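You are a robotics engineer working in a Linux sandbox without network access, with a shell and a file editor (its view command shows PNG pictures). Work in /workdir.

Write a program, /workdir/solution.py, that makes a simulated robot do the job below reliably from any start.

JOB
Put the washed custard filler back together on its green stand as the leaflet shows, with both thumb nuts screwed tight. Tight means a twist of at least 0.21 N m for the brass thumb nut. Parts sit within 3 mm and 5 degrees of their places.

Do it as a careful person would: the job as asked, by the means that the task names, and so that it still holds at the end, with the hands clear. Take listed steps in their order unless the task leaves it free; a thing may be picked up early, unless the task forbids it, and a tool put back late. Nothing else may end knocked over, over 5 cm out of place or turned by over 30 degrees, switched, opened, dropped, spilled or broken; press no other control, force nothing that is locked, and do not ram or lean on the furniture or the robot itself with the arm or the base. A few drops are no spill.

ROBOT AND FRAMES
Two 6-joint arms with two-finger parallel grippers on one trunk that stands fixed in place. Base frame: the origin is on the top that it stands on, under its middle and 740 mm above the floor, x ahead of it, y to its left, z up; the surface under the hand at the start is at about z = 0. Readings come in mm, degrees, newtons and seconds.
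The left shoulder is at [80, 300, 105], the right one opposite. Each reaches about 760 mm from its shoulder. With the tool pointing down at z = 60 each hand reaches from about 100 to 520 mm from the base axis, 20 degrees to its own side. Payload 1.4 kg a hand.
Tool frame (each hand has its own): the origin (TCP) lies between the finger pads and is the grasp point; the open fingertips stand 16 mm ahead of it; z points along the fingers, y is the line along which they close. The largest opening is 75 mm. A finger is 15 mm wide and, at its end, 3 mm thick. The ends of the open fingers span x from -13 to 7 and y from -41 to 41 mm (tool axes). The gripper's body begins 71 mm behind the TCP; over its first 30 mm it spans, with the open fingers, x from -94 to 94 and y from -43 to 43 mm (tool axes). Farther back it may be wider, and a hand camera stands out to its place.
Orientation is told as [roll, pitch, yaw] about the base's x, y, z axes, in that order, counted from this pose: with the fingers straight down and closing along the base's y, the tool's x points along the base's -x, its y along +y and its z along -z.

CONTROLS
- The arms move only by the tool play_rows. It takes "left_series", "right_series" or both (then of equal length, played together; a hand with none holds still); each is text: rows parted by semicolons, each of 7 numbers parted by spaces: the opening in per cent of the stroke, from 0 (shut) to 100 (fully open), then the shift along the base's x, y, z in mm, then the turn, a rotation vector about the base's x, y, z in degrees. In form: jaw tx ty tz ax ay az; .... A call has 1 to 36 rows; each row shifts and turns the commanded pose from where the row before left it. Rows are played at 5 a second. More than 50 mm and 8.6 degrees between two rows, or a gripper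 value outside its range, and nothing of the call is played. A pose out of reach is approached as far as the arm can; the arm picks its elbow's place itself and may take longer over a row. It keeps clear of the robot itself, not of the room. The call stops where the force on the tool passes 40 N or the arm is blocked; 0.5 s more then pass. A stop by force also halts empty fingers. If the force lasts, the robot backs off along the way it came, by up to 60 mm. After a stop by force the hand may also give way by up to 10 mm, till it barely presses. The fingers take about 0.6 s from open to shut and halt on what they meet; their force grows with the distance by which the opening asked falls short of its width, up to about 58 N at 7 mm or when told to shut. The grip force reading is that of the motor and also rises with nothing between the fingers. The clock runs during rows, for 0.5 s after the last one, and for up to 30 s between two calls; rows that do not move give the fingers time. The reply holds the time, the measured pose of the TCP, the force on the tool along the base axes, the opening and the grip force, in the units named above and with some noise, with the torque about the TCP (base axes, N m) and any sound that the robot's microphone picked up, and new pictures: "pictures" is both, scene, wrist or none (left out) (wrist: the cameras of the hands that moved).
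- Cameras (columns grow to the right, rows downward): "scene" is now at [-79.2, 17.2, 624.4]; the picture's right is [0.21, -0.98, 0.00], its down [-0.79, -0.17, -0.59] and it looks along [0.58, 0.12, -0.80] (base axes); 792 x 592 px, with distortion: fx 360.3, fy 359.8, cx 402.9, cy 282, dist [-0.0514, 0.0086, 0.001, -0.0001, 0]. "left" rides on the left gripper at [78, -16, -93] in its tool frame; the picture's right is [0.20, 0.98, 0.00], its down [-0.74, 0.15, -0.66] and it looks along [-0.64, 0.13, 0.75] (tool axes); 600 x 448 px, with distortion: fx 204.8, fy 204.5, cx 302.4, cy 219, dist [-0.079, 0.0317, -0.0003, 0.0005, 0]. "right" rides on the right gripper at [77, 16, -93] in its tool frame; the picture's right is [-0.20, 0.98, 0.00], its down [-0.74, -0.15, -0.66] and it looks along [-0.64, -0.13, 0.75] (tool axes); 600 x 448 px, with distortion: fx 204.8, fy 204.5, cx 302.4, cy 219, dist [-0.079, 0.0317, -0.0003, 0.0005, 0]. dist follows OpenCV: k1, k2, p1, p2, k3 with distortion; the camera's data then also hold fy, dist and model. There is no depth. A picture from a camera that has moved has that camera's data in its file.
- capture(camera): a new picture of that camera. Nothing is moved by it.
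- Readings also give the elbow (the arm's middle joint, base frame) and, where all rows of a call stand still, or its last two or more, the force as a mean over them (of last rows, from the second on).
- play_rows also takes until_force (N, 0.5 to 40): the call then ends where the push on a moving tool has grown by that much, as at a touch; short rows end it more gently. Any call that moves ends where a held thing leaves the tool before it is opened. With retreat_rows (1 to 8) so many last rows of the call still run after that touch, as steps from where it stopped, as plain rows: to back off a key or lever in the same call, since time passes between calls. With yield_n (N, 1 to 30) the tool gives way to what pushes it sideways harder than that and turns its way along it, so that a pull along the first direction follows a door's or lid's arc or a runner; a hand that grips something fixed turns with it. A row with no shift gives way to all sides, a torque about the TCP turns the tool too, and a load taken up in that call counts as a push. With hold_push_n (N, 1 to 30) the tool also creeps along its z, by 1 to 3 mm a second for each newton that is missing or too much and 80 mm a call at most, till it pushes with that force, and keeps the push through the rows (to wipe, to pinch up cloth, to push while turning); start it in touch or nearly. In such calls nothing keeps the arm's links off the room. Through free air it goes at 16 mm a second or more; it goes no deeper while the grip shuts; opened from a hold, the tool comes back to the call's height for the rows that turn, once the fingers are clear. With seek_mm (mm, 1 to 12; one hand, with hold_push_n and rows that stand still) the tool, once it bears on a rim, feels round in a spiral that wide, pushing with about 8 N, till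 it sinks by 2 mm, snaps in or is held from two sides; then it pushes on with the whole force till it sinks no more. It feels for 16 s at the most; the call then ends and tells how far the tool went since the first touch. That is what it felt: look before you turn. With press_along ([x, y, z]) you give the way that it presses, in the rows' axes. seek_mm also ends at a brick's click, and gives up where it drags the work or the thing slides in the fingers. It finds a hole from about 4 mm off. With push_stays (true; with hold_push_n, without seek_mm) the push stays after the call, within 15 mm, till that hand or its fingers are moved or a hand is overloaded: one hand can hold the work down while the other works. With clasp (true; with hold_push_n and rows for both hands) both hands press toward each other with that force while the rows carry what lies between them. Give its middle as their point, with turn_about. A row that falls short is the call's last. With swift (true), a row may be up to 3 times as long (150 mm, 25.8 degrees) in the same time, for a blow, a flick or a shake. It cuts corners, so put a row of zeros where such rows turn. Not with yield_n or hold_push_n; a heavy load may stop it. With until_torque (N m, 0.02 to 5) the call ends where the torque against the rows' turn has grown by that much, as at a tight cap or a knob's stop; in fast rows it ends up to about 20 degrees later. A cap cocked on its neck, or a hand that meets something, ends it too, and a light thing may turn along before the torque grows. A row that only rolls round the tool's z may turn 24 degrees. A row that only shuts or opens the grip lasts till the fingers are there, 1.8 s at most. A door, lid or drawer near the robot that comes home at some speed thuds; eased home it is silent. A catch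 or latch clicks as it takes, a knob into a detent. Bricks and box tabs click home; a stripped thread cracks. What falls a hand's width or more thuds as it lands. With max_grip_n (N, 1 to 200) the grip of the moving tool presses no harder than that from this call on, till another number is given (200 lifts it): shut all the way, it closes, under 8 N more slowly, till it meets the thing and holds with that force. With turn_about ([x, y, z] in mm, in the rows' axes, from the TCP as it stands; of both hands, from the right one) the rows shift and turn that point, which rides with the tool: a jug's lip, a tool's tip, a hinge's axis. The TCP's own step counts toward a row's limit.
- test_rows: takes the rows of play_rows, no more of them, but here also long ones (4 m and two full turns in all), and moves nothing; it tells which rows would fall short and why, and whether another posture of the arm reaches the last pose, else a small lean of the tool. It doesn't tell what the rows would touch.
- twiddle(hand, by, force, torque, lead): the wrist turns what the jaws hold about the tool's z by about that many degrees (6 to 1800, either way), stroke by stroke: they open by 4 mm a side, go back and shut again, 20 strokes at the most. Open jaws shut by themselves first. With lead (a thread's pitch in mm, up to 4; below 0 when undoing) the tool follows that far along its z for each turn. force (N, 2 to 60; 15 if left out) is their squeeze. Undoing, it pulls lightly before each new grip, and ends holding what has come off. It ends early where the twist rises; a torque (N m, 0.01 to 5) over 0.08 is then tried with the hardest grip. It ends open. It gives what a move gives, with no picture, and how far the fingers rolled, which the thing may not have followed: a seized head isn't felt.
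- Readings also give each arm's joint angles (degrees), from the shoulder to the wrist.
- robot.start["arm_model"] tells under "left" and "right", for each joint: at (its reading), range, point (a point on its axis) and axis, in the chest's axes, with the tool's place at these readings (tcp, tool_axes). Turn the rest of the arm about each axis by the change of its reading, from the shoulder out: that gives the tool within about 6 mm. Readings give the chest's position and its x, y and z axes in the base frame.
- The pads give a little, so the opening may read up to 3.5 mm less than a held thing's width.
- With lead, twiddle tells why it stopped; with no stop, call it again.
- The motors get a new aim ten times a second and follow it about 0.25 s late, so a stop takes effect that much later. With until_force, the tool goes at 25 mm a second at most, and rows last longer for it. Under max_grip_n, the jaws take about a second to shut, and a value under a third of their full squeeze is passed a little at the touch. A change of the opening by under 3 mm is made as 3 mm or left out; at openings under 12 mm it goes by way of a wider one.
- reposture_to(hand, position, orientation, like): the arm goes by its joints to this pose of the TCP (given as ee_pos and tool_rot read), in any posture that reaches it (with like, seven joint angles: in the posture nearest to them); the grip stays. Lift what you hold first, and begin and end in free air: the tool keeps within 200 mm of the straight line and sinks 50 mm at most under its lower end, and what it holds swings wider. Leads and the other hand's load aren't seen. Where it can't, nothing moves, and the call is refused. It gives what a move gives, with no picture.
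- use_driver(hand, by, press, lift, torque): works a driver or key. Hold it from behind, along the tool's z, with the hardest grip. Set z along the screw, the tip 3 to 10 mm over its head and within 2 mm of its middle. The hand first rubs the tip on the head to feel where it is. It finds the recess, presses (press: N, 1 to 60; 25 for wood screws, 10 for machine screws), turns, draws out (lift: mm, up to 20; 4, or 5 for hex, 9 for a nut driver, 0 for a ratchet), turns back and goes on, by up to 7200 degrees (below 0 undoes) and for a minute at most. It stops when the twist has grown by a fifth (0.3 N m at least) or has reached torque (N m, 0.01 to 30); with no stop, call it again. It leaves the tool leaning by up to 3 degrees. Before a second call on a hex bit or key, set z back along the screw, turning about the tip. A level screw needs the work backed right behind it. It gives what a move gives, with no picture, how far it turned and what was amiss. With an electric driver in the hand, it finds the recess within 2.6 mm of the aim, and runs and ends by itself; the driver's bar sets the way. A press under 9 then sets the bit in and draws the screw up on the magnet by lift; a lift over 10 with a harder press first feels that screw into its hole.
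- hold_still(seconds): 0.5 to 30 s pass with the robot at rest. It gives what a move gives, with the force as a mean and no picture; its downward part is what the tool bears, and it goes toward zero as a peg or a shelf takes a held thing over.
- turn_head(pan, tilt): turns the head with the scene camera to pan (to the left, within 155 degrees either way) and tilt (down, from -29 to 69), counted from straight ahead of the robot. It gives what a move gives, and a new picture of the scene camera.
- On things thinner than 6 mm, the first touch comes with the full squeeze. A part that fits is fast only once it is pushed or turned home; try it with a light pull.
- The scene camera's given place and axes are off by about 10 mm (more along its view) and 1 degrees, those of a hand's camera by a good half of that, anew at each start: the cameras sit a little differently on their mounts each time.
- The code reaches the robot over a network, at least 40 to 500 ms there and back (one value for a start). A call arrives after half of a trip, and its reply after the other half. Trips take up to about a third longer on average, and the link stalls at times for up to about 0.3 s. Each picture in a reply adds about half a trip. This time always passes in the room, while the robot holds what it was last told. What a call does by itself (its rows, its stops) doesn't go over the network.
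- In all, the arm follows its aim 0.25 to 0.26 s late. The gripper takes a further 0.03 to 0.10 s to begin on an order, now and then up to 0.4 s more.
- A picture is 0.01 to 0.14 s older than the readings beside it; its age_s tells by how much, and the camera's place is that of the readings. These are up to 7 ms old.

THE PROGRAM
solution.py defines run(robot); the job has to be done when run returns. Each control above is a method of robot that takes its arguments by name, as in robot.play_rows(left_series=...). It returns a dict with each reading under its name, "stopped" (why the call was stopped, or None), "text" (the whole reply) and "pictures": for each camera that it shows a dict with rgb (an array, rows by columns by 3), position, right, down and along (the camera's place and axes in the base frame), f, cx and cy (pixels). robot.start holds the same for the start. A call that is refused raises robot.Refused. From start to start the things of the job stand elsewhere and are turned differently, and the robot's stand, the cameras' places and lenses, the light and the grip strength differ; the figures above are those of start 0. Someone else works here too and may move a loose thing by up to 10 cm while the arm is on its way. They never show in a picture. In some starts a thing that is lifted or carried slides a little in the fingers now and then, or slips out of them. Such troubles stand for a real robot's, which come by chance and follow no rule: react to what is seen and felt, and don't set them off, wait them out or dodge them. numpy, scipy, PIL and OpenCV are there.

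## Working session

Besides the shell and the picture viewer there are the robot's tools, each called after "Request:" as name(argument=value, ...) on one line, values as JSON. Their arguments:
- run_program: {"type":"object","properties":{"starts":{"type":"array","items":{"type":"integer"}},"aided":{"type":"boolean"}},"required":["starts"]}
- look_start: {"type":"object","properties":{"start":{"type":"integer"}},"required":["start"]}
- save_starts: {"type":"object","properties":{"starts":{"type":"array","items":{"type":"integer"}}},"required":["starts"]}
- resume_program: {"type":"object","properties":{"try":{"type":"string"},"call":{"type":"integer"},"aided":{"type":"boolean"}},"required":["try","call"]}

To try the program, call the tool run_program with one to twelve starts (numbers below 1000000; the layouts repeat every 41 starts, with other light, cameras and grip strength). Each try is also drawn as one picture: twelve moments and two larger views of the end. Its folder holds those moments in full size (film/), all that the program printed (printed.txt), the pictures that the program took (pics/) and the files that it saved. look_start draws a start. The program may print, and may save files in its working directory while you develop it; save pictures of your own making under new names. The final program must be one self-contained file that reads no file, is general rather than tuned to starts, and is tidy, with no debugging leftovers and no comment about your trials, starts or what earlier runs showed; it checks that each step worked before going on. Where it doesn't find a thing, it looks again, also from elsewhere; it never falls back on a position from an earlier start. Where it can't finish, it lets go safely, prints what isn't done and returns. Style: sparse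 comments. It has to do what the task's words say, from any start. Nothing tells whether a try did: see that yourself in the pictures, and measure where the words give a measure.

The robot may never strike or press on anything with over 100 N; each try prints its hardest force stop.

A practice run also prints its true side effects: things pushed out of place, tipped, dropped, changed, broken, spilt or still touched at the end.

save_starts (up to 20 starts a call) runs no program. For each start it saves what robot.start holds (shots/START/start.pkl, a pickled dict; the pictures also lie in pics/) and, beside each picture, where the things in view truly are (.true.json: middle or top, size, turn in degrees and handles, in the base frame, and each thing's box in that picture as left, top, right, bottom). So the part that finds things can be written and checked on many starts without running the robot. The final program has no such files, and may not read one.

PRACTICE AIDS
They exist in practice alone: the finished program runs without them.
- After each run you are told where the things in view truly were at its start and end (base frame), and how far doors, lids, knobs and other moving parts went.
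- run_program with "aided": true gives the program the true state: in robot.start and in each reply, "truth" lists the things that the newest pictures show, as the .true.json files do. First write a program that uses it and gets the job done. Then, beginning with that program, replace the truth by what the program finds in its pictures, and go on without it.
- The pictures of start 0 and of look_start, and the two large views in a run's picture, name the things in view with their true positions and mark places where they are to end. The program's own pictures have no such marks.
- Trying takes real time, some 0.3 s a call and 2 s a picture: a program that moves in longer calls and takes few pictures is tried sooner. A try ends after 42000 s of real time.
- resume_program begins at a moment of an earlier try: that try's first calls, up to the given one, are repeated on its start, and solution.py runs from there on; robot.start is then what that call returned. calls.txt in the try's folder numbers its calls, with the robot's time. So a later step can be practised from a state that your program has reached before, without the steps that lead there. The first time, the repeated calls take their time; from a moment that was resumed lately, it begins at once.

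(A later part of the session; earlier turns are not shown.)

```bash
cd /workdir && cat src/p5_world.py src/p6_plan.py
```

```text
# ---------------------------------------------------------------- what is where

# Kind: how many, height of its foot, height and size of its coloured patch, least edge and colour match.
KINDS = {
    'gasket': (1, 16, 20, (52, 272), .6, .5), 'plate': (1, 16, 22, (52, 272), .52, .4),
    'rack': (1, 0, 40, (111, 200), .5, .5), 'bar': (1, 3, 15, (28, 200), .5, .35),
    'valve': (3, 24, 55, (18, 18), .33, .3), 'piston': (3, 0, 25, (44, 44), .48, .45),
    'barrel': (3, 0, 31, (48, 48), .5, .5), 'nut': (2, 0, 12, (28, 28), .7, .4),
    'nozzle': (3, 0, 51, (32, 32), .52, .35),
}
STRIPS = ('gasket', 'plate', 'bar')


class Part:
    def __init__(self, kind, M, match=0.):
        self.kind, self.shape, self.pose, self.match = kind, SHAPES[kind], M, match
        self.seat = self.arm = None
        self.seen_from = np.inf

    def middle(self):
        return apply(self.pose, self.shape.centre)


class Obstacles:
    def __init__(self, bodies):
        self.shapes = [shape for shape, _ in bodies]
        self.local = np.array([inverse(M) for _, M in bodies])
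        self.low, self.high = (np.array([getattr(s, end) for s in self.shapes]) for end in ('low', 'high'))

    def gap(self, bodies, enough=30., floor=True):
        """The least distance of the bodies from these obstacles and from the table."""
        least = enough
        for shape, M in bodies:
            if floor:
                least = min(least, apply(M, shape.corners)[:, 2].min())
            c = (self.local @ M @ np.r_[shape.centre, 1])[:, :3]
            for k in np.flatnonzero(length(c - c.clip(self.low, self.high)) - shape.radius < max(least, 0)):
                X = apply(self.local[k] @ M, shape.surface())
                X = X[((X > self.low[k] - max(least, 0)) & (X < self.high[k] + max(least, 0))).all(1)]
                if len(X):
                    least = min(least, self.shapes[k].gap(X).min())
        return least


class World:
    def __init__(self, robot):
        self.robot, self.calibration = robot, Calibration()
        self.arms = [Arm(robot, name, self.calibration) for name in SIDES]
        self.parts, self.fixtures = [], {}
        self.has_stand, self.bound = False, 470.

    def bodies(self, skip=(), stand=True):
        """Everything known but the arms' moving links."""
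        M = self.calibration.stand()
        for part in self.parts:
            if part.seat is not None:
                part.pose = M @ part.seat
            elif part.arm:
                part.pose = part.arm.tool() @ part.arm.grip
        return [*((PEDESTAL, self.calibration.base(side) @ pose([60, 300 * side, 0])) for side in SIDES.values()), *self.fixtures.values(),
                *[(STAND, M)] * (stand and self.has_stand), *((p.shape, p.pose) for p in self.parts if p not in skip)]

    def obstacles(self, arm, skip=()):
        other = self.arms[arm is self.arms[0]]
        return Obstacles([*self.bodies([arm.held, *skip]), *other.bodies(), (MAST, pose()), (WALL, pose([300, self.bound, 0]))])

    def keep_bound(self):
        """The arms stay within a hand's width of where things are known to stand."""
        self.bound = max([self.bound] + [part.middle()[1] + part.shape.radius / 2 + 52 for part in self.parts])

    def scene_view(self, picture):
        given = pose(picture['position'], Rotation.from_matrix(
            np.transpose([picture[axis] for axis in ('right', 'down', 'along')])).as_matrix())
        view = View(picture, given)
        view.eye = lambda x: given @ nudge(pose(), x[Calibration.SCENE])
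        view.own, view.blurred = [body for arm in self.arms for body in arm.bodies()], True
        return view

    def wrist_view(self, arm):
        view = View(arm.picture(), pose())
        view.eye, view.blurred = arm.eye(), False
        view.pose = view.eye(self.calibration.x)
        view.mounted = [shape for shape, _ in arm.hand(pose(), arm.opening)[:2]]
        view.side, view.own = arm.side, self.arms[arm is self.arms[0]].bodies()
        return view

    def prepare(self, view, skip=(), stand=True):
        view.pose = view.eye(self.calibration.x)
        view.bodies = view.own + self.bodies(skip, stand)
        if not view.blurred:
            tool = view.pose @ inverse(self.calibration.mount(view.side))
            view.bodies += [(shape, tool) for shape in view.mounted]
        return view

    def gauge_gripper(self, arm):
        known = self.calibration
        return known.measure(View(arm.picture(), pose()), gripper_edges(arm.side, arm.opening),
                             lambda x: known.mount(arm.side, x), lambda x: pose())

    def gauge(self, view):
        known = self.calibration
        return known.measure(self.prepare(view, stand=False), STAND, view.eye, known.stand, .4)

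    def find_stand(self, view):
        self.prepare(view, stand=False)
        for x, y, yaw in patches(view, 'green', 8, (70, 280), 3):
            M = locate([view], STAND, pose([x, y, 0], about(2, yaw)), spread(15, 20, 6, .5, .5, 4), count=800)
            if min(quality([view], STAND, M)[:2]) > .45:
                known = self.calibration
                known.origin, known.x[known.STAND] = pose([*M[:2, 3], 0], about(2, heading(M[:3, 0]))), 0
                known.loosen(30, 6)
                self.has_stand = True
                return self.gauge(view)
        return False

    def find_leaflet(self, view):
        shape, found = SHAPES['leaflet'], []
        self.fixtures.pop('leaflet', None)
        self.prepare(view)
        for x, y in product(range(450, 700, 50), range(-300, 400, 60)):
            M = search([view], shape, pose([x, y, 0]), spread(20, 25, 1, .3, .3, 2), 150, 3)
            edge, _, share = quality([view], shape, M)
            found.append((edge * min(share, .7), len(found), M))
        score, _, M = max(found)
        if score > .25:
            self.fixtures['leaflet'] = shape, locate([view], shape, M, spread(5, 5, 1, .3, .3, 1))
        return score > .25

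    def find_rails(self, views):
        plate = next(part for part in self.parts if part.kind == 'plate')
        for view in views:
            self.prepare(view)
        starts = [pose([*plate.pose[:2, 3], 0], plate.pose[:3, :3] @ about(2, yaw)) for yaw in (0, 180)]
        found = [locate(views, SHAPES['rails'], M, spread(15, 15, .5, .2, .2, 2)) for M in starts]
        M = max(found, key=lambda M: sum(quality(views, SHAPES['rails'], M)[:2]))
        if quality(views, SHAPES['rails'], M)[0] > .4:
            self.fixtures['rails'] = SHAPES['rails'], M

    def count(self, kind):
        return sum(part.kind == kind for part in self.parts)

    def missing(self):
        return [kind for kind, (count, *_) in KINDS.items() if self.count(kind) < count]

    def match(self, views, kind, M):
        """How well a part of this kind at M fits the pictures; below 1 it is not there."""
        edge, colour, share = quality(views, SHAPES[kind], M)
        return min(edge / KINDS[kind][4], (edge / KINDS[kind][4] + colour / KINDS[kind][5]) / 2,
                   1.3 * colour / KINDS[kind][5]) * min(1, share / .45)

    def discover(self, view, kind):
        count, foot, height, size = KINDS[kind][:4]
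        shape, found = SHAPES[kind], []
        self.prepare(view)
        long = size[1] > 60
        for x, y, yaw in patches(view, shape.colour, height, size, 4 if long else 24):
            if MAST.gap(np.array([[x, y, 0]]))[0] < 15:
                continue
            cov = spread(12, 20, 6, 3 if kind == 'bar' else .5, .5, 4) if long else spread(10, 10, .7, .4, .4, .1)
            M = locate([view], shape, pose([x, y, foot], about(2, yaw)), cov, count=400 if long else 120, rounds=3 + long)
            found.append(Part(kind, M, self.match([view], kind, M)))
        for part in sorted(found, key=lambda p: -p.match):
            known = [(p.shape, p.pose) for p in self.parts if (p.kind, kind) != ('rack', 'valve')]
            known += self.bodies(self.parts)
            known = Obstacles(known)
            alone = known.gap([(shape, part.pose)], 0, False) > -10 and known.gap([(DOT, pose(part.middle()))], 1, False) > 0
            if part.match > 1 and self.count(kind) < count and alone:
                self.parts.append(part)
                self.keep_bound()

    def refine(self, view, part, sigma):
        """Looks for a loose part near where it was seen; tells whether it is there."""
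        self.prepare(view, [p for p in self.parts if p is part or (p.kind, part.kind) == ('valve', 'rack')])
        if part.kind in STRIPS or lean(part.pose) > 20:
            cov = spread(sigma, sigma, 3, 2, 2, max(sigma / 2, 2))
        else:
            cov = spread(sigma, sigma, .6, .4, .4, 2 if part.kind == 'rack' else .1)
        M = locate([view], part.shape, part.pose, cov, count=int(40 * sigma) + 100)
        match = self.match([view], part.kind, M)
        if match > .9:
            part.pose, part.match = M, match
        return match > .9

    def review(self, view, reach=330):
        """Improves the loose parts that a hand's picture shows well."""
        for part in self.parts:
            distance = length(part.middle() - view.pose[:3, 3])
            if part.seat is None and part.arm is None and distance < min(reach, part.seen_from + 30):
                if visible_edges(self.prepare(view, [part]), part.shape, part.pose)[2] > .6:
                    if self.refine(view, part, 6):
                        part.seen_from = distance

    def weigh(self, view, arm):
        """Measures how the held part sits in the fingers; tells whether it was seen there."""
        part, tool = arm.held, view.pose @ inverse(self.calibration.mount(arm.side))
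        self.prepare(view, [part])
        expected = tool @ arm.taken
        lever = np.eye(6)
        lever[:3, 3:] = np.radians(np.cross(np.eye(3), expected[:3, 3] - apply(tool, PAD)).T)
        lever = lever @ np.kron(np.eye(2), tool[:3, :3])
        snug, slid = (lever @ spread(*s) @ lever.T for s in ((1.2, .4, 1, 1, 2.5, 1), (5, .6, 5, 1.5, 10, 1.5)))
        M = fit([view], part.shape, tool @ arm.grip, expected, snug, (3, 2, 2))[0]
        N = locate([view], part.shape, tool @ arm.grip, slid, count=600, rounds=5)
        near, far = (quality([view], part.shape, option)[0] for option in (M, N))
        if far > near + .06:
            M, near = N, far
            arm.taken = inverse(tool) @ N
        if near > .3:
            arm.grip = inverse(tool) @ M
        return near > .3


# ---------------------------------------------------------------- planning

PARK = np.array([0., -55., 110., 65., 90., 0.])
# Kind: width in the fingers, how low the fingers reach on it, squeeze, height of its foot where it
# first meets its guides and where it sits.
FITS = {
    'gasket': (52, -3, 30, STUD_TOP, SHELF), 'nozzle': (32, 35.5, 25, 84, 51), 'valve': (18, 26.5, 25, 102, 77),
    'barrel': (43, 38, 22, 102, 84), 'plate': (52, -3, 200, STUD_TOP, 146), 'nut': (28, 2.5, 30, STUD_TOP, 152),
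    'piston': (16, 50, 40, 152, 115), 'bar': (28, 2.5, 40, 202, 185),
}
TILTS = (10, 17, 24, 31, 38, 45, 53)


def facing(yaw, tilt, roll=0):
    return about(2, yaw) @ about(1, -tilt) @ about(0, roll) @ FLIP


def tip_depth(R):
    """How far the finger ends reach below the pads' middle."""
    return -min((R @ ([x, 0, z] - PAD))[2] for z, xs, _ in FINGER[:3] for x in xs)


def holding(kind, yaw, tilt, along=0):
    """The tool's pose in a part's own frame."""
    R = facing(yaw, tilt)
    return pose([0, along, FITS[kind][1] + min(tip_depth(R), 11.5)] - R @ PAD, R)


class Planner:
    def __init__(self, world, arm, skip=()):
        self.world, self.arm = world, arm
        self.obstacles = world.obstacles(arm, skip)
        self.for_upper = Obstacles([(shape, inverse(M)) for shape, M in zip(self.obstacles.shapes, self.obstacles.local)
                                    if shape is not PEDESTAL])

    def gap(self, q, opening, enough=25., fingers_up=0., load=True):
        arm = self.arm
        tips, *rest, upper, fore, wrist = arm.bodies(q, opening)
        bodies = [(tips[0], shifted(tips[1], fingers_up * UP)), *rest, fore, wrist]
        if load and arm.held:
            bodies.append((arm.held.shape, tips[1] @ arm.grip))
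        least = self.for_upper.gap([upper], self.obstacles.gap(bodies, enough), False)
        return Obstacles([upper]).gap(bodies[:3] + bodies[5:], least, False)

    def passable(self, stops, margin, ends):
        arm = self.arm
        path = np.vstack([np.linspace(a, b, int(abs(b - a).max() / 2.5) + 2)[1:] for a, b in zip(stops, stops[1:])])
        tips = np.array([forward(arm.side, q)[:3, 3] for q in (stops[0], *path)])
        along = np.cumsum(length(np.diff(tips, axis=0)))
        need = np.minimum(margin, np.minimum(ends[0] + .2 * along, ends[1] + .2 * (along[-1] - along)) - 2)
        return all(self.gap(path[k], arm.jaw if arm.held is None else arm.opening, need[k] + 1) >= need[k]
                   for k in RNG.permutation(len(path)))

    def route(self, goal, margin=25.):
        arm = self.arm
        start = arm.angles()
        ends = [self.gap(q, arm.opening, margin) for q in (start, goal)]
        options = [[start, goal]]
        for k in range(150):
            raised = np.zeros((2, 6))
            raised[:, 1:4] = RNG.uniform([-45, -25, -10], [0, 30, 15], (2, 3)) * (k + 12) / 110
            raised[:, 4:] = RNG.normal(0, k / 8, (2, 2))
            between = np.array([RNG.uniform(0, .15), RNG.uniform(.85, 1)] if k % 3 else [RNG.uniform(.2, .8)])
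            vias = start + np.outer(between, goal - start) + raised[:len(between)]
            options.append([start, *vias.clip(Q_MIN, Q_MAX), goal])
        options.sort(key=lambda stops: length(np.diff(stops, axis=0) * [1, 1, 1, .6, .5, .3]).sum())
        for allowed in (margin, margin / 2):
            for stops in options:
                if self.passable(stops, allowed, ends):
                    return stops
        raise Trouble('no free way for the ' + arm.name + ' arm')

    def vantage(self, points, earlier=(), margin=35., distances=(150, 330)):
        """A posture from which the hand's camera sees most of the points, unlike the earlier ones."""
        arm, world = self.arm, self.world
        middle, mount = points.mean(0), world.calibration.mount(arm.side)
        outward = heading(middle - [60, 300 * arm.side, 0])
        tools = []
        for yaw, tilt, roll, x, y, far in RNG.uniform((-100, -25, -45, -.6, -.8, distances[0]),
                                                      (100, 45, 45, .6, -.2, distances[1]), (2500, 6)):
            R, ray = facing(outward + yaw, tilt, roll), np.array([x, y, 1])
            tools.append(pose(middle - R @ apply(mount, far * ray / length(ray)), R))
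        tools = np.array(tools)
        qs = arm.solve(tools)
        usable = (leeway(qs) > 3) & (tools[:, 2, 3] > 125)
        view, ranked = View(world.robot.start['pictures'][arm.name], pose()), []
        around = [body for body in world.bodies(stand=False) if body[0].high[2] > 100]
        for M, q in zip(tools[usable][:200], qs[usable]):
            view.pose, view.bodies = M @ mount, arm.hand(M, arm.opening)[:2] + around
            novelty = min([length((q - other) * [1.5, 1.5, 1.5, 1.5, 1, .6]) for other in earlier] + [90])
            ranked.append((view.shows(points).mean() + novelty / 200 - length(view.pose[:3, 3] - middle) / 800, tuple(q)))
        for _, q in sorted(ranked, reverse=True)[:60]:
            if self.gap(np.array(q), arm.opening, margin + 1) > margin:
                return np.array(q)
        return None

    def strain(self, tools, rise):
        """How awkward each tool pose is, with room to rise from it; inf where out of reach."""
        low, high = (self.arm.solve(tools + pose(z * UP) - pose()) for z in (-6, rise))
        room = np.minimum(leeway(low), leeway(high))
        cost = (12 - room).clip(0) + abs(low[..., 4] - 90) / 5 + abs(low[..., 5]) / 20
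        return np.where(room > 0, cost, np.inf)

    def crowding(self, M, opening, rise):
        """How tight it is round the hand on a vertical way up from M; inf where it would touch."""
        least = 16.
        for z in np.linspace(0, rise, int(rise / 25) + 2):
            least = self.gap(self.arm.solve(shifted(M, z * UP)), opening, least, 7., False)
            if least < 4:
                return np.inf
        return 90 * (1 / least - 1 / 16)

    def best(self, tools, opening, rise, extra=0.):
        """Cost and index of the best of these tool poses."""
        costs, found = self.strain(tools, rise) + extra, (np.inf, None)
        for k in np.argsort(costs):
            if costs[k] >= found[0] - 2:
                break
            cost = costs[k] + self.crowding(tools[k], opening, rise)
            if cost < found[0]:
                found = cost, k
        return found


def open_width(kind, margin=26):
    return min(75, FITS[kind][0] + margin)


def grasps(part):
    """Families of tool poses on a part, each with a cost; one family holds it the same way."""
    kind, M = part.kind, part.pose
    if kind in STRIPS:
        offsets = {'gasket': (0, 12, 30, 66), 'plate': (0,), 'bar': (0, 20, 38)}[kind]
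        families = [(tilt + along / 5, [M @ holding(kind, yaw, tilt, sign * along)])
                    for tilt, along, sign, yaw in product(TILTS, offsets, (-1, 1), (-90, 90)) if along or sign > 0]
    elif lean(M) < 20:
        families = [(tilt, [M @ holding(kind, yaw, tilt) for yaw in range(0, 360, 15)]) for tilt in TILTS]
    else:
        top = heading(M[2, :2])
        families = [(abs(tilt) + 20 * (tilt < 0), [M @ holding(kind, top + yaw + more, tilt) for yaw in (0, 180) for more in (-12, 0, 12)])
                    for tilt in range(-60, 71, 10)]
    for cost, tools in families:
        tools = np.array(tools)
        sunk = np.array([1.2 + tip_depth(T[:3, :3]) - apply(T, PAD)[2] for T in tools]).clip(0)
        tools[:, 2, 3] += sunk
        if sunk.min() < 5:
            yield cost, tools[sunk < 5]


def settings(kind, seat):
    """The poses in which a part sits equally well."""
    return np.array([seat @ pose(R=about(2, yaw)) for yaw in range(0, 360, 180 if kind in STRIPS else 15)])


def plan_move(world, arm, part, places, rise):
    """Cost, grasp and final part pose of the best way for one arm to bring the part to one of the places."""
    planner, kind, found = Planner(world, arm), part.kind, (np.inf, None, None)
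    placer = Planner(world, arm, [part])
    options = []
    for cost, tools in grasps(part):
        ends = places @ inverse(part.pose) @ tools[0]
        options.append((cost + planner.strain(tools, 45).min() + placer.strain(ends, rise).min(), cost, tools))
    for bound, cost, tools in sorted(options, key=lambda option: option[0]):
        if bound >= found[0] - 2:
            break
        pick, k = planner.best(tools, open_width(kind), 45)
        if k is not None:
            place, j = placer.best(places @ inverse(part.pose) @ tools[k], open_width(kind, 12), rise)
            if cost + pick + place < found[0]:
                found = cost + pick + place, tools[k], places[j]
    return found
```

```bash
cd /workdir && cat src/p7_job.py src/dev.py src/x1.py build.py ed.py last.sh dbg.py; ls runs; ls runs/011_start0 runs/011_start0/v
```

```text
# ---------------------------------------------------------------- the job

class Lost(Trouble):
    pass


class Job:
    def __init__(self, robot):
        self.robot, self.world = robot, World(robot)
        self.arms, self.calibration = self.world.arms, self.world.calibration

    def move(self, arm, path, **options):
        ran = arm.follow(path, **options)
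        self.check_hold(arm)
        if not ran:
            raise Trouble(f'the {arm.name} arm was stopped: {arm.reply["stopped"]}')

    def check_hold(self, arm):
        if arm.held and abs(arm.opening - FITS[arm.held.kind][0]) > 7:
            raise Lost(f'the {arm.held.kind} is not in the fingers')

    def travel(self, arm, goal, margin=25., **options):
        if abs(goal - arm.angles()).max() > .3:
            self.move(arm, arm.swing(Planner(self.world, arm).route(goal, margin)), **options)

    def park(self, arm):
        if abs(arm.angles() - PARK).max() > 8:
            self.travel(arm, PARK)

    def take_turn(self, arm):
        self.park(self.arms[arm is self.arms[0]])

    def slide(self, arm, M, step=8., **options):
        self.move(arm, arm.straight(arm.tool(), M, step), **options)

    def overview(self, pan, tilt=53):
        reply = self.robot.turn_head(pan=pan, tilt=tilt)
        for arm in self.arms:
            arm.read(reply)
        return self.world.scene_view(reply['pictures']['scene'])

    def scan(self, view):
        world = self.world
        for kind in world.missing():
            world.discover(view, kind)
            if kind == 'plate' and world.count('plate') and 'rails' not in world.fixtures:
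                world.find_rails([view])

    def prepare(self):
        world = self.world
        for arm in self.arms:
            world.gauge_gripper(arm)
        view = world.scene_view(self.robot.start['pictures']['scene'])
        world.find_stand(view)
        world.find_leaflet(view)
        for arm in self.arms:
            self.move(arm, arm.swing([arm.angles(), arm.angles() - [0, 30, 0, 0, 0, 0], PARK]))
        view = self.overview(8)
        if not (world.has_stand and world.gauge(view) or world.find_stand(view)):
            raise Trouble('the stand is not to be seen')
        world.find_leaflet(view)
        self.scan(view)
        views = []
        points = apply(self.calibration.stand(), np.vstack([box((-55, 55), (-140, 0, 140), [8]), box([0], STUDS, (SHELF, STUD_TOP))]))
        for arm in self.arms:
            self.take_turn(arm)
            tried, good = [], 0
            while good < 5 and len(tried) < 9:
                q = Planner(world, arm).vantage(points, tried, 50 if good < 2 else 30)
                tried.append(q)
                self.travel(arm, q, 45 if good < 2 else 25, picture=True)
                view = world.wrist_view(arm)
                if world.gauge(view):
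                    good += 1
                    views.append(view)
        self.park(arm)
        world.parts, world.fixtures = [], {}
        view = self.overview(8)
        world.gauge(view)
        world.find_leaflet(view)
        self.scan(view)
        for view in views:
            world.review(view)
            self.scan(view)

    def look(self, arm):
        view = self.world.wrist_view(arm)
        if visible_edges(self.world.prepare(view, stand=False), STAND, self.calibration.stand())[2] > .25:
            self.world.gauge(view)
        return view

    def above(self, arm, M, height):
        """Joint angles that put the tool over M at a height, leaning outward as far as that takes."""
        outward = heading(M[:3, 3] - [60, 300 * arm.side, 0])
        planner = Planner(self.world, arm)
        for more, higher in product(range(0, 50, 5), (0, 25, 60)):
            N = nudge(M, np.r_[0, 0, height + higher - M[2, 3], about(2, outward) @ [0, -more, 0]])
            q = arm.solve(N)
            if leeway(q) > 0 and planner.gap(q, arm.opening) > 12:
                return q
        raise Trouble('no room over the place')

    def pick(self, arm, part, plan):
        world, kind = self.world, part.kind
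        self.take_turn(arm)
        arm.jaw = open_width(kind)
        grasp = plan()[1]
        self.travel(arm, self.above(arm, grasp, max(125, grasp[2, 3] + 45)), picture=True)
        view = self.look(arm)
        if not world.refine(view, part, 8):
            raise Lost(f'the {kind} is not where it was')
        world.review(view)
        _, grasp, place = plan()
        grip = inverse(grasp) @ part.pose
        self.travel(arm, arm.run_up(shifted(grasp, 35 * UP))[0], 12)
        arm.settle(shifted(grasp, 30 * UP), 1.5, tries=1, picture=True)
        before = part.pose
        if not world.refine(self.look(arm), part, 2):
            raise Lost(f'the {kind} is not where it was')
        grasp = part.pose @ inverse(before) @ grasp
        self.slide(arm, shifted(grasp, 6 * UP), 5, still=0)
        arm.settle(grasp, .9, tries=3)
        arm.play(still=6, jaws=[0] * 6, max_grip_n=FITS[kind][2])
        arm.held, arm.grip, part.arm = part, inverse(arm.tool()) @ part.pose, arm
        arm.grip[1, 3] -= apply(arm.grip, [0, 0, FITS[kind][1] + 9])[1]
        arm.taken = arm.grip
        self.check_hold(arm)
        self.slide(arm, shifted(arm.tool(), 40 * UP), 6)
        return place

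    def aimed(self, arm, seat, height, aside=(0, 0)):
        """The tool's pose that holds the part over its seat with its foot at a height."""
        return self.calibration.stand() @ shifted(seat, [*aside, height - seat[2, 3]]) @ inverse(arm.grip)

    def foot(self, arm):
        return inverse(self.calibration.stand()) @ arm.tool() @ arm.grip

    def inspect(self, arm):
        view = self.look(arm)
        if not self.world.weigh(view, arm):
            raise Lost(f'the {arm.held.kind} is not seen in the fingers')

    def enter(self, arm, seat, depth=7.):
        kind = arm.held.kind
        entry = FITS[kind][3]
        guides = [[0, y, 0] for y in {'gasket': STUDS, 'plate': STUDS, 'bar': STATIONS}.get(kind, [0])]
        self.travel(arm, arm.solve(self.aimed(arm, seat, entry + 16)), picture=True)
        self.inspect(arm)
        for attempt in range(8):
            for _ in range(2):
                arm.settle(self.aimed(arm, seat, entry + 4), .6, apply(arm.grip, guides))
                self.inspect(arm)
                if length((apply(self.foot(arm), guides) - apply(seat, guides))[:, :2]).max() < .9:
                    break
            arm.play(arm.aims(arm.straight(arm.tool(), self.aimed(arm, seat, entry - depth), 1.5))[0], 1)
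            if apply(self.foot(arm), guides)[:, 2].max() < entry - depth / 2:
                return
            self.slide(arm, self.aimed(arm, seat, entry + 8), 4)
        raise Trouble(f'the {kind} does not go in')

    def lower(self, arm, seat, push=4.):
        arm.play(arm.aims(arm.straight(arm.tool(), self.aimed(arm, seat, seat[2, 3] - push), 3))[0], 1)

    def release(self, arm):
        part, seat = arm.held, self.foot(arm)
        arm.set_jaw(open_width(part.kind, 12))
        part.seat, part.arm, arm.held = seat, None, None
        self.slide(arm, shifted(arm.tool(), 35 * UP), 6, picture=True)

    def install(self, kind, y=0):
        world = self.world
        entry, height = FITS[kind][3:]
        places = self.calibration.stand() @ settings(kind, pose([0, y, height]))
        rise = entry - height + 20
        options = [(plan_move(world, arm, part, places, rise)[0], k, j) for k, arm in enumerate(self.arms)
                   for j, part in enumerate(world.parts) if part.kind == kind and part.seat is None]
        cost, k, j = min(options)
        if cost == np.inf:
            raise Trouble(f'no way to bring the {kind}')
        arm, part = self.arms[k], world.parts[j]
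        place = self.pick(arm, part, lambda: plan_move(world, arm, part, places, rise))
        seat = pose([0, y, height], about(2, heading((inverse(self.calibration.stand()) @ place)[:3, 0])))
        if kind in STRIPS:
            seat = pose([0, y, height], about(2, 0 if seat[0, 0] > 0 else 180))
        self.enter(arm, seat)
        self.lower(arm, seat)
        self.release(arm)
        part.seat = seat
        self.look(arm)


# ---- dev hooks
import pickle, time, os, sys
np.set_printoptions(precision=2, suppress=True, linewidth=190)
REC = []
def draw(view, items, scale=1.5):
    im = cv2.resize(np.uint8(view.image[..., ::-1].clip(0, 255)), None, fx=scale, fy=scale, interpolation=cv2.INTER_CUBIC)
    for shape, M, col in items:
        for u in (view.project(visible_edges(view, shape, M)[0]) + .5) * scale - .5:
            if 0 <= u[0] < im.shape[1] - 1 and 0 <= u[1] < im.shape[0] - 1: im[int(round(u[1])), int(round(u[0]))] = col
    return im
class Spy:
    def __init__(s, robot, calls=0): s.r, s.start, s.Refused, s.calls, s.t, s.pics = robot, robot.start, robot.Refused, calls, 0, 0
    def __getattr__(s, name):
        if name.startswith('_'): raise AttributeError(name)
        def call(**kw):
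            r = getattr(s.r, name)(**kw); s.calls += 1; s.t = r.get('time_s', s.t); s.pics += bool(r.get('pictures'))
            if r.get('stopped') or any('reach' in k or 'sound' in k or 'heard' in k for k in r): say('!!', name, r.get('stopped'), {k: str(v)[:100] for k, v in r.items() if 'reach' in k or 'sound' in k or 'heard' in k})
            return r
        return call
SPY = None
def say(*a): print('[%d %.0fs p%d]' % (SPY.calls, SPY.t, SPY.pics), *a, flush=True)
def keep(tag, view, **more):
    d = dict(tag=tag, image=np.uint8(view.image.clip(0, 255).round()), raw=view.raw, pose=view.pose, focal=view.focal, middle=view.middle, lens=view.lens, call=SPY.calls, **more)
    d.pop('image'); os.makedirs('v', exist_ok=True); pickle.dump(d, open('v/%03d_%s.pkl' % (SPY.pics, tag), 'wb'))
def snap(tag, view, items):
    os.makedirs('o', exist_ok=True); cv2.imwrite('o/%03d_%s.jpg' % (SPY.pics, tag), draw(view, items), [1, 93])
_vi = View.__init__
def vi(s, picture, *a): _vi(s, picture, *a); s.raw = np.asarray(picture['rgb'])
View.__init__ = vi
_g = World.gauge
def g(s, view):
    before = inverse(view.eye(s.calibration.x)) @ s.calibration.stand(); ok = _g(s, view); M = s.calibration.stand()
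    if VERBOSE or not ok: say('gauge', ok, np.array(quality([view], STAND, M)), 'jump', offset(view.pose @ before, M), 'stand', M[:2, 3], round(heading(M[:3, 0]), 2))
    snap('stand', view, [(STAND, M, (0, 255, 255))]); return ok
World.gauge = g
_r = World.refine
def r(s, view, part, sigma):
    before = part.pose; ok = _r(s, view, part, sigma)
    if sigma != 6 and (VERBOSE or not ok): say('refine', part.kind, ok, np.array(quality([view], part.shape, part.pose)), 'at', part.pose[:3, 3], 'lean %.1f' % lean(part.pose), 'jump', offset(part.pose, before))
    if sigma != 6: snap(part.kind, view, [(part.shape, part.pose, (0, 255, 255))]); keep(part.kind, view, M=part.pose)
    return ok
World.refine = r
_s = Arm.settle
def st(s, M, *a, **k):
    n = SPY.calls; ok = _s(s, M, *a, **k)
    if VERBOSE: say('settle', ok, SPY.calls - n, offset(s.tool(), M))
    return ok
Arm.settle = st
_w = World.weigh
def wg(s, view, arm):
    g0 = arm.grip; ok = _w(s, view, arm); M = view.pose @ inverse(s.calibration.mount(arm.side)) @ arm.grip; F = inverse(s.calibration.stand()) @ M
    if VERBOSE or not ok: say('weigh', arm.held.kind, ok, np.array(quality([view], arm.held.shape, M)), 'jump', offset(arm.grip, g0), 'foot', F[:3, 3], 'up', np.degrees(F[:2, 2]))
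    snap('held', view, [(arm.held.shape, M, (0, 255, 255))]); keep('held_' + arm.held.kind, view, M=M, tool=M @ inverse(arm.grip), opening=arm.opening, side=arm.side); return ok
World.weigh = wg
_p = Arm.play
def pl(s, aims=(), still=0, **k):
    ok = _p(s, aims, still, **k)
    if VERBOSE and (s.held or 'max_grip_n' in k):
        F = inverse(s.calibration.stand()) @ s.tool() @ s.grip if s.held else s.tool()
        say('   play', s.name[0], 'foot' if s.held else 'tool', F[:3, 3], np.degrees(F[:2, 2]).round(1), 'yaw %.1f' % heading(F[:3, 0]), 'pull', ((s.aim - s.q - s.lag[:, 0]) / s.lag[:, 1]).round(1), 'F', s.force, 'op', s.opening, s.reply[s.name + '_grasp_force'])
    return ok
Arm.play = pl
_pm = plan_move
def plan_move(world, arm, part, places, rise):
    t = time.process_time(); r = _pm(world, arm, part, places, rise)
    if VERBOSE: say('plan', arm.name, part.kind, part.pose[:2, 3].round(), 'cost %.0f' % r[0], '' if r[1] is None else (arm.solve(r[1]).round(), arm.solve(r[2] @ inverse(part.pose) @ r[1]).round(), 'tilt %.0f' % (180 - lean(r[1]))), '%.1fs' % (time.process_time() - t))
    return r
VERBOSE = True
def inventory(w): say('parts', [(p.kind, *p.pose[:3, 3].round().astype(int).tolist(), round(float(p.match), 1)) for p in w.parts], 'missing', w.missing(), list(w.fixtures))
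def checkpoint(job, tag):
    w = job.world
    d = dict(calls=SPY.calls, pics=SPY.pics, cal=job.calibration.__dict__, has=w.has_stand, bound=w.bound, start=job.robot.start,
             parts=[{k: (v.name if k == 'arm' and v else v) for k, v in p.__dict__.items() if k != 'shape'} for p in w.parts], fixtures={k: v[1] for k, v in w.fixtures.items()},
             arms=[{k: v for k, v in a.__dict__.items() if k not in ('robot', 'calibration', 'held', 'reply')} for a in job.arms])
    pickle.dump(d, open('ck_%s.pkl' % tag, 'wb')); say('checkpoint', tag)
def restore(robot, path):
    global SPY
    d = pickle.load(open(path, 'rb')); SPY = Spy(robot, d['calls']); SPY.pics = d['pics']; SPY.start = d['start']; job = Job(SPY); w = job.world
    job.calibration.__dict__.update(d['cal']); w.has_stand, w.bound = d['has'], d['bound']; w.fixtures = {k: (SHAPES[k], M) for k, M in d['fixtures'].items()}
    for a, e in zip(job.arms, d['arms']): a.__dict__.update(e); a.reply = {}
    for e in d['parts']:
        p = Part(e['kind'], e['pose']); p.__dict__.update(e); w.parts.append(p)
        if p.arm: p.arm = [a for a in job.arms if a.name == p.arm][0]; p.arm.held = p
    return job
def fresh(robot):
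    global SPY
    SPY = Spy(robot); return Job(SPY)
def run(robot):
    global VERBOSE
    job = fresh(robot); VERBOSE = False
    job.prepare(); inventory(job.world); checkpoint(job, 'ready'); VERBOSE = True
    job.install('gasket'); checkpoint(job, 'gasket')
    job.install('nozzle', 76); checkpoint(job, 'n1')
import glob,sys
parts=sorted(glob.glob('/workdir/src/p*.py'))
src=''.join(open(p).read() for p in parts)
open('/workdir/lib.py','w').write(src)
extra=''.join(open('/workdir/src/'+f).read() for f in sys.argv[1:] if f!='-')
if sys.argv[1:]: open('/workdir/solution.py','w').write(src+extra)
def sub(f,*pairs):
    f='/workdir/src/'+f;s=open(f).read()
    for a,b in zip(pairs[::2],pairs[1::2]):
        if s.count(a)!=1: print('!! %d matches in %s: %s'%(s.count(a),f,a[:70]))
        else: s=s.replace(a,b)
    open(f,'w').write(s)
def add(f,t): open('/workdir/src/'+f,'a').write(t)
def func(f,text):
    """replace (or append) the def/class whose header starts text"""
    import re
    f='/workdir/src/'+f;s=open(f).read();text=text.strip('\n')+'\n';head=text.split('\n')[0];ind=len(head)-len(head.lstrip());key=re.match(r'\s*(def \w+\(|class \w+)',head).group(0)
    L=s.split('\n');I=[i for i,l in enumerate(L) if l.startswith(key)]
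    if len(I)>1: print('!! ambiguous',key);return
    if not I: s=s.rstrip('\n')+'\n'+('\n' if ind else '\n\n')+text
    else:
        i=I[0];j=i+1
        while j<len(L) and (not L[j].strip() or len(L[j])-len(L[j].lstrip())>ind): j+=1
        while not L[j-1].strip(): j-=1
        s='\n'.join(L[:i]+text.rstrip('\n').split('\n')+L[j:])
    open(f,'w').write(s)
#!/bin/bash
d=$(ls -d /workdir/runs/* | tail -1); echo $d; cat $d/printed.txt | sed 's/  */ /g; s/\[ /[/g; s/ \]/]/g; s/array//g'
import pickle,cv2,numpy as np
import lib
from lib import *
from mont import mont
np.set_printoptions(precision=2,suppress=True,linewidth=200)
def given(p): return pose(p['position'],Rotation.from_matrix(np.array([p['right'],p['down'],p['along']]).T).as_matrix())
def draw(view,items,scale=2,im=None,col=(0,255,255)):
    if im is None: im=cv2.resize(np.uint8(view.image[...,::-1].clip(0,255)),None,fx=scale,fy=scale,interpolation=cv2.INTER_CUBIC)
    for shape,M,*c in items:
        X=visible_edges(view,shape,M)[0] if len(shape.edges) else apply(M,shape.surface())
        for u in (view.project(X)+.5)*scale-.5:
            if 0<=u[0]<im.shape[1]-1 and 0<=u[1]<im.shape[0]-1: im[int(round(u[1])),int(round(u[0]))]=c[0] if c else col
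    return im
def armbodies(d,h):
    s=SIDES[h];L=links(s,np.delete(d[h+'_joint angles'],2))
    return list(zip(LINKS,L))+[(fingers(75),L[3]),(palm(s),L[3]),(camera(s),L[3]),(PEDESTAL,pose([60,300*s,0]))]
002_start1
005_start0
006_start0
007_start0
008_start0
009_start0
010_start0
011_start0
runs/011_start0:
calls.txt
ck_gasket.pkl
ck_n1.pkl
ck_ready.pkl
film
film.png
o
pics
printed.txt
solution.py
v

runs/011_start0/v:
013_gasket.pkl
014_gasket.pkl
015_held_gasket.pkl
016_held_gasket.pkl
018_nozzle.pkl
019_nozzle.pkl
020_held_nozzle.pkl
021_held_nozzle.pkl
```

View /workdir/start0/pics/000_scene.png

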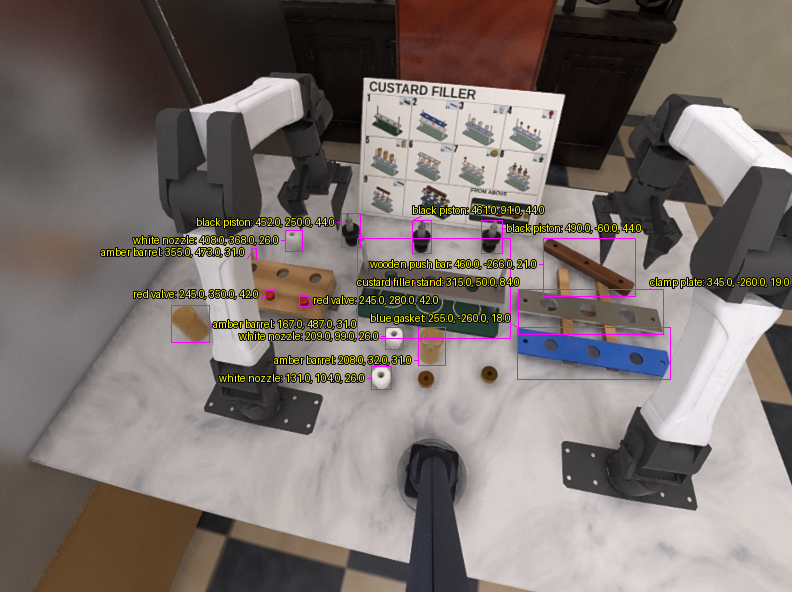

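```bash
cd /workdir && ./last.sh | cut -c1-230 | head -120; cat runs/011_start0/calls.txt | cut -c1-120 | head -70; ls runs/011_start0/pics runs/011_start0/o; cat mont.py tab.py crop2.py
```

```text
/workdir/runs/011_start0
[16 84s p12] parts [('gasket', 249, -260, 19, 1.5), ('plate', 340, -261, 17, 1.3), ('rack', 279, 352, -5, 1.3), ('bar', 461, -273, 5, 1.8), ('valve', 243, 279, 24, 2.6), ('valve', 245, 418, 24, 2.3), ('valve', 244, 348, 24, 2.6), 
[16 84s p12] checkpoint ready
[16 84s p12] plan left gasket [249. -260.] cost 70 (([68., 51., 54., 53., 80., -21.]), ([32., 3., 109., 55., 69., -56.]), 'tilt 24') 0.1s
[16 84s p12] plan right gasket [249. -260.] cost 83 (([16., -20., 140., 50., 59., -71.]), ([56., 29., 75., 49., 73., -29.]), 'tilt 31') 0.1s
[16 84s p12] plan left gasket [249. -260.] cost 70 (([68., 51., 54., 53., 80., -21.]), ([32., 3., 109., 55., 69., -56.]), 'tilt 24') 0.1s
[17 101s p13] refine gasket True [0.93 0.9 0.99] at [250.12 -262.48 19.37] lean 0.7 jump [1.11 -2.73 0.62 -0.62 0.41 -0.17]
[17 101s p13] plan left gasket [250. -262.] cost 71 (([68., 51., 53., 53., 80., -21.]), ([32., 3., 109., 55., 69., -56.]), 'tilt 25') 0.1s
[19 106s p14] settle False 1 [2.5 1.61 -14.41 0.86 1.06 0.4]
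[19 106s p14] refine gasket True [0.88 0.88 1.] at [250.07 -261.36 20.13] lean 0.7 jump [-0.05 1.11 0.73 -0.06 -0.19 -0.06]
[23 116s p14] settle False 3 [0.86 -0.26 1.53 -0.25 -0.1 0.04]
[24 119s p14] play l tool [251.56 -191.69 30.81] [-0.7 -23.7] yaw 89.8 pull [1.1 0.8 1. -0.8 1.1 0.8] F [-1.5 3.9 1.3] op 51.1 26.6
[25 122s p14] play l foot [-56.09 -313.14 66.01] [0.1 1.1] yaw 0.0 pull [0.2 0.6 0.8 -0.4 -0.1 0.] F [-2.1 4.1 -1.9] op 51.1 26.6
[26 129s p15] play l foot [1.51 7.82 182.2] [-0.8 -0.4] yaw 0.4 pull [0. -0.2 -0.7 2.3 -2.1 -0.2] F [1.8 -2.5 0.9] op 51.1 26.6
[26 129s p15] gauge True [0.87 0.78 0.35] jump [0.25 0.11 0.21 -0.01 -0.09 0.01] stand [313.33 48.82] -0.55
[26 129s p15] weigh gasket True [0.76 0.84 0.94] jump [0.05 -1.12 0.59 0.13 -0.05 0.56] foot [0.06 6.98 182.05] up [-1.01 -0.31]
[27 132s p15] play l foot [-3.59 -3.95 170.26] [0.5 -0.] yaw -0.4 pull [0. -1.1 0.8 -0.8 1.2 0.5] F [3.1 -1.1 1.8] op 51.1 26.4
[28 135s p15] play l foot [-0.5 -0.51 171.66] [0.3 0.1] yaw 0.1 pull [1. -1.1 1. -1. 1.3 0.8] F [2. -1.5 1.4] op 51.1 26.8
[29 138s p15] play l foot [-0.95 -0.83 172.14] [0.2 0.] yaw -0.2 pull [0.8 -1.1 1.2 -1.4 1.2 1.1] F [2.9 -0.7 1.3] op 51.1 26.1
[30 140s p15] play l foot [-0.58 -0.75 172.35] [0.2 0.] yaw -0.3 pull [0.9 -1.2 1.4 -1.6 1.2 1.3] F [2.5 -2.1 1.2] op 51.1 26.9
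[30 140s p15] settle False 4 [-0.19 -0.72 0.32 -0.02 0.17 -0.28]
[31 141s p16] play l foot [-0.41 -0.58 172.35] [0.2 0.] yaw -0.3 pull [1. -1.1 1.3 -1.4 1.2 1.2] F [2.9 -1.1 1.1] op 51.1 26.2
[31 141s p16] gauge True [0.87 0.79 0.33] jump [0.65 0.8 -0.31 0.12 -0.09 0.09] stand [313.34 48.79] -0.54
[31 141s p16] weigh gasket True [0.76 0.84 0.94] jump [0.1 0.04 0.04 -0.15 0.02 -0.01] foot [-0.05 -0.09 172.07] up [-0.05 -0.07]
[32 144s p16] play l foot [0.32 0.45 160.87] [-0.3 0.1] yaw 0.1 pull [0.1 -0.8 0.5 -0.3 -0.1 0.9] F [1.8 -1.2 1.7] op 51.1 26.5
[33 151s p16] play l foot [-0.37 0.27 84.69] [-0.1 0.] yaw -0.2 pull [0.1 1.3 2.9 -4.8 0. 0.3] F [-1.1 1.4 12.5] op 51.1 26.4
[34 153s p16] play l foot [-0.49 -0.31 69.87] [0.5 -0.2] yaw -0.3 pull [0. 0.5 0.5 0.1 0.2 0.3] F [0.2 -0.1 0.8] op 64.0 0.1
[35 155s p17] gauge True [0.74 0.75 0.51] jump [0.74 -0.32 -0.05 0.07 -0.05 -0.01] stand [313.28 48.91] -0.52
[35 155s p17] checkpoint gasket
[35 155s p17] plan left nozzle [128. 105.] cost 21 (([71., -11., 130., 51., 89., -4.]), ([36., 9., 99., 63., 85., -24.]), 'tilt 10') 0.1s
[35 155s p17] plan left nozzle [212. 105.] cost 21 (([51., -2., 123., 49., 89., 6.]), ([36., 9., 99., 63., 85., -24.]), 'tilt 10') 0.0s
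[35 155s p17] plan left nozzle [408. 366.] cost 21 (([-10., 20., 98., 53., 91., 5.]), ([36., 9., 99., 63., 85., -24.]), 'tilt 10') 0.0s
[35 155s p17] plan right nozzle [128. 105.] cost inf 0.1s
[35 155s p17] plan right nozzle [212. 105.] cost inf 0.2s
[35 155s p17] plan right nozzle [408. 366.] cost inf 0.0s
[35 155s p17] plan left nozzle [408. 366.] cost 21 (([-10., 20., 98., 53., 91., 5.]), ([36., 9., 99., 63., 85., -24.]), 'tilt 10') 0.0s
[36 162s p18] refine nozzle True [0.79 0.7 1.] at [408.18 367.95 -0.46] lean 0.2 jump [0.43 2.32 -0.35 0.03 0.13 -0.]
[36 162s p18] plan left nozzle [408. 368.] cost 21 (([-10., 21., 97., 53., 91., 5.]), ([36., 9., 99., 63., 85., -24.]), 'tilt 10') 0.0s
[38 168s p19] settle False 1 [0.72 -1.88 -1.86 0.15 -0.21 -0.25]
[38 168s p19] refine nozzle True [0.7 0.67 1.] at [408.11 368.21 -1.38] lean 0.6 jump [-0.12 0.13 -0.53 -0.03 0.31 0.]
[40 172s p19] settle True 1 [0.18 0.23 0.33 0.02 -0.23 -0.01]
[41 176s p19] play l tool [406.86 367.31 50.18] [9. 2.5] yaw -164.7 pull [0.9 1. 0.9 -1. 0.9 0.4] F [-0.1 0.5 0.7] op 31.2 22.6
[42 178s p19] play l foot [92.81 319.65 40.87] [0.3 0.1] yaw 0.6 pull [-0. -0.8 -0.8 0.8 0. -0.1] F [-0.4 -1.2 -1.3] op 31.2 23.1
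[43 182s p20] play l foot [-0.69 74.86 101.88] [-0.1 0.1] yaw -75.2 pull [0.6 -0.9 1.3 0.6 1. -1.1] F [1.9 -1.9 0.8] op 31.2 23.1
[43 182s p20] gauge True [0.86 0.78 0.63] jump [-0.11 -0.54 -0.46 -0.04 0.07 0.01] stand [313.28 48.9] -0.52
[43 182s p20] weigh nozzle True [0.63 0.4 0.78] jump [1.29 0.65 0.46 -0.72 4.99 0.13] foot [-0.48 75.95 100.66] up [1.8 -4.52]
[44 186s p20] play l foot [-0.69 76.32 87.16] [0.1 -0.3] yaw -74.8 pull [0.7 -1.1 0.9 -1.1 0.6 0.6] F [2.8 -2.3 0.6] op 31.2 22.8
[45 188s p20] play l foot [-0.11 75.94 88.06] [-0. 0.1] yaw -75.0 pull [1.1 -0.9 0.9 -0.9 1.2 1.1] F [2.5 -1.7 0.6] op 31.2 23.0
[45 188s p20] settle True 2 [-0.12 0.06 0.05 -0.13 -0.01 -0.02]
[46 189s p21] play l foot [-0.01 75.94 88.06] [-0. 0.1] yaw -75.0 pull [1.1 -1. 1. -0.9 1.1 1.1] F [4. -0.6 1.6] op 31.2 22.4
[46 189s p21] gauge True [0.84 0.78 0.64] jump [0.38 -0.38 0. -0.03 -0.01 0.08] stand [313.28 48.91] -0.52
[46 189s p21] weigh nozzle True [0.52 0.45 0.78] jump [-0.08 0.02 -0.23 0.56 -0.55 -0.29] foot [0.28 75.62 88.26] up [0.24 0.94]
[47 192s p21] play l foot [0.21 75.91 74.48] [0.6 -0.5] yaw -75.2 pull [0.9 0.3 1.6 -1.7 0.9 1.2] F [0.4 0.9 1.7] op 31.2 22.3
[48 195s p21] play l foot [0.58 75.24 48.7] [0.1 0.] yaw -74.9 pull [0. -1.2 1.8 -1.9 0.1 0.8] F [2.6 -1.5 1.4] op 31.2 22.0
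[49 197s p21] play l foot [0.38 74.68 48.68] [-0.2 0.3] yaw -74.9 pull [-0. -0.9 1.2 -1. 0.2 0.7] F [3. -1. 2.6] op 44.3 0.0
[50 199s p22] gauge True [0.86 0.77 0.59] jump [0.24 0.22 0.09 0.01 -0.01 0.06] stand [313.28 48.9] -0.52
[50 199s p22] checkpoint n1
1 6.7 s play_rows
2 11.6 s play_rows
3 13.0 s turn_head
4 23.7 s play_rows
5 28.3 s play_rows
6 32.1 s play_rows
7 37.7 s play_rows
8 44.9 s play_rows
9 49.6 s play_rows
10 55.7 s play_rows
11 60.7 s play_rows
12 64.3 s play_rows
13 69.2 s play_rows
14 76.5 s play_rows
15 83.3 s play_rows
16 84.5 s turn_head
17 100.9 s play_rows
18 103.4 s play_rows
19 106.2 s play_rows
20 107.6 s play_rows
21 110.4 s play_rows
22 113.4 s play_rows
23 116.2 s play_rows
24 119.2 s play_rows
25 121.5 s play_rows
26 129.2 s play_rows
27 132.2 s play_rows
28 134.9 s play_rows
29 137.6 s play_rows
30 140.1 s play_rows
31 141.1 s play_rows
32 144.2 s play_rows
33 150.9 s play_rows
34 152.6 s play_rows
35 154.8 s play_rows
36 162.4 s play_rows
37 164.8 s play_rows
38 167.6 s play_rows
39 169.6 s play_rows
40 172.2 s play_rows
41 175.6 s play_rows
42 177.9 s play_rows
43 181.9 s play_rows
44 185.7 s play_rows
45 188.3 s play_rows
46 189.3 s play_rows
47 192.2 s play_rows
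48 195.2 s play_rows
49 196.6 s play_rows
50 198.8 s play_rows
runs/011_start0/o:
000_stand.jpg
001_stand.jpg
002_stand.jpg
003_stand.jpg
004_stand.jpg
005_stand.jpg
006_stand.jpg
007_stand.jpg
008_stand.jpg
009_stand.jpg
010_stand.jpg
011_stand.jpg
012_stand.jpg
013_gasket.jpg
014_gasket.jpg
015_held.jpg
015_stand.jpg
016_held.jpg
016_stand.jpg
017_stand.jpg
018_nozzle.jpg
019_nozzle.jpg
020_held.jpg
020_stand.jpg
021_held.jpg
021_stand.jpg
022_stand.jpg

runs/011_start0/pics:
000_left.json
000_left.png
000_right.json
000_right.png
000_scene.json
000_scene.png
004_scene.json
004_scene.png
005_left.json
005_left.png
007_left.json
007_left.png
008_left.json
008_left.png
010_left.json
010_left.png
012_left.json
012_left.png
015_right.json
015_right.png
017_right.json
017_right.png
018_right.json
018_right.png
020_right.json
020_right.png
021_right.json
021_right.png
025_scene.json
025_scene.png
026_left.json
026_left.png
029_left.json
029_left.png
039_left.json
039_left.png
046_left.json
046_left.png
051_left.json
051_left.png
052_left.json
052_left.png
055_left.json
055_left.png
061_left.json
061_left.png
065_left.json
065_left.png
070_left.json
070_left.png
import cv2,sys,numpy as np
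def mont(files,out,cols=2,scale=1.0,crop=None,labels=None):
    ims=[]
    for i,f in enumerate(files):
        im=cv2.imread(f) if isinstance(f,str) else f.copy()
        if crop: im=im[crop[1]:crop[3],crop[0]:crop[2]]
        im=cv2.resize(im,None,fx=scale,fy=scale,interpolation=cv2.INTER_CUBIC if scale>1 else cv2.INTER_AREA)
        l=labels[i] if labels else (f[-34:] if isinstance(f,str) else str(i))
        cv2.putText(im,l,(4,14),0,0.45,(0,0,0),3);cv2.putText(im,l,(4,14),0,0.45,(0,255,255),1)
        ims.append(im)
    h=max(i.shape[0] for i in ims);w=max(i.shape[1] for i in ims)
    rows=(len(ims)+cols-1)//cols
    M=np.zeros((rows*h,cols*w,3),np.uint8)
    for k,im in enumerate(ims): M[k//cols*h:k//cols*h+im.shape[0],k%cols*w:k%cols*w+im.shape[1]]=im
    cv2.imwrite(out,M)
if __name__=='__main__':
    mont(sys.argv[4:],sys.argv[1],int(sys.argv[2]),float(sys.argv[3]))
import json,glob,sys
def things(s):
    out={}
    for c in ['scene','left','right']:
        try: d=json.load(open(f'shots/{s}/pics/000_{c}.true.json'))
        except: continue
        for t in d['things']:
            out[(t['name'],tuple(t['centre']))]=t
    return sorted(out.values(),key=lambda t:t['name'])
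if __name__=='__main__':
  for s in map(int,sys.argv[1:]):
    print('==',s)
    for t in things(s):
        print('  ',t['name'],[int(x) for x in t['centre']],[int(x) for x in t['size']],t['yaw'],t['tilt'],t['foot_top_z'],{k:v for k,v in t.items() if k not in('name','centre','size','yaw','tilt','foot_top_z','box')} or '')
from geo import *
def virt(v,X,half,size=300):
    X=np.array(X,float);d=X-v.T[:3,3];D=np.linalg.norm(d);d/=D;r=np.cross(d,[0,0,1]);r/=np.linalg.norm(r);dn=np.cross(d,r)
    g=(np.arange(size)-(size-1)/2)/size*2*half
    P=X+g[None,:,None]*r+g[:,None,None]*dn
    u=v.px(P).astype(np.float32)
    im=cv2.remap(v.rgb,u[...,0],u[...,1],cv2.INTER_CUBIC)
    return View(dict(rgb=im,position=v.T[:3,3],right=r,down=dn,along=d,f=D*size/2/half,cx=(size-1)/2,cy=(size-1)/2))
def best(V,X,n,margin=25):
    o=[]
    for i,v in enumerate(V):
        c=app(inv(v.T),X);u=v.pix(c)
        if c[2]>30 and margin<u[0]<600-margin and margin<u[1]<(185 if 110<u[0]<490 else 420): o.append((c[2],i))
    return [i for _,i in sorted(o)[:n]]
```

```bash
cd /workdir && python mont.py /tmp/m.png 2 1.0 runs/011_start0/o/019_nozzle.jpg runs/011_start0/o/021_held.jpg runs/011_start0/o/022_stand.jpg runs/011_start0/o/016_held.jpg; ls runs/011_start0/film; ls runs/005_start0 runs/006_start0 runs/007_start0 runs/008_start0 | head -50; python tab.py 0
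```

```text
00_0s.png
01_13s.png
02_32s.png
03_45s.png
04_64s.png
05_83s.png
06_106s.png
07_122s.png
08_138s.png
09_162s.png
10_182s.png
11_199s.png
runs/005_start0:
calls.txt
film
film.png
log.pkl
pics
printed.txt
solution.py

runs/006_start0:
calls.txt
film
film.png
log.pkl
pics
printed.txt
solution.py

runs/007_start0:
calls.txt
film
film.png
log.pkl
pics
printed.txt
solution.py

runs/008_start0:
calls.txt
film
film.png
fr.pkl
log.pkl
pics
printed.txt
solution.py
== 0
   amber barrel [355, 473, 31] [43, 43, 62] 30.0 0 [0.0, 62.0] 
   amber barrel [208, 32, 31] [43, 43, 62] 175.0 0 [0.0, 62.0] 
   amber barrel [167, 487, 31] [43, 43, 62] -76.0 0 [0.0, 62.0] 
   black piston [490, -60, 44] [42, 42, 87] -4.0 0 [0.0, 87.0] 
   black piston [452, 250, 44] [42, 42, 87] -57.0 0 [0.0, 87.0] 
   black piston [461, 91, 44] [42, 42, 87] 20.0 0 [0.0, 87.0] 
   blue gasket [255, -260, 18] [272, 52, 4] -90.0 0 [16.0, 20.0] 
   clamp plate [345, -260, 19] [272, 52, 6] -90.0 0 [16.0, 22.0] 
   custard filler stand [315, 50, 84] [280, 110, 168] -90.0 0 [0.0, 168.0] 
   red valve [245, 420, 42] [18, 18, 35] -90.0 0 [24.0, 59.0] 
   red valve [245, 350, 42] [18, 18, 35] -90.0 0 [24.0, 59.0] 
   red valve [245, 280, 42] [18, 18, 35] -90.0 0 [24.0, 59.0] 
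   white nozzle [408, 368, 26] [32, 32, 51] 17.0 0 [0.0, 51.0] 
   white nozzle [209, 99, 26] [32, 32, 51] -172.0 0 [0.0, 51.0] 
   white nozzle [131, 104, 26] [32, 32, 51] -152.0 0 [0.0, 51.0] 
   wooden push bar [460, -266, 21] [200, 28, 18] 52.0 9 [-1.0, 44.0] 
```

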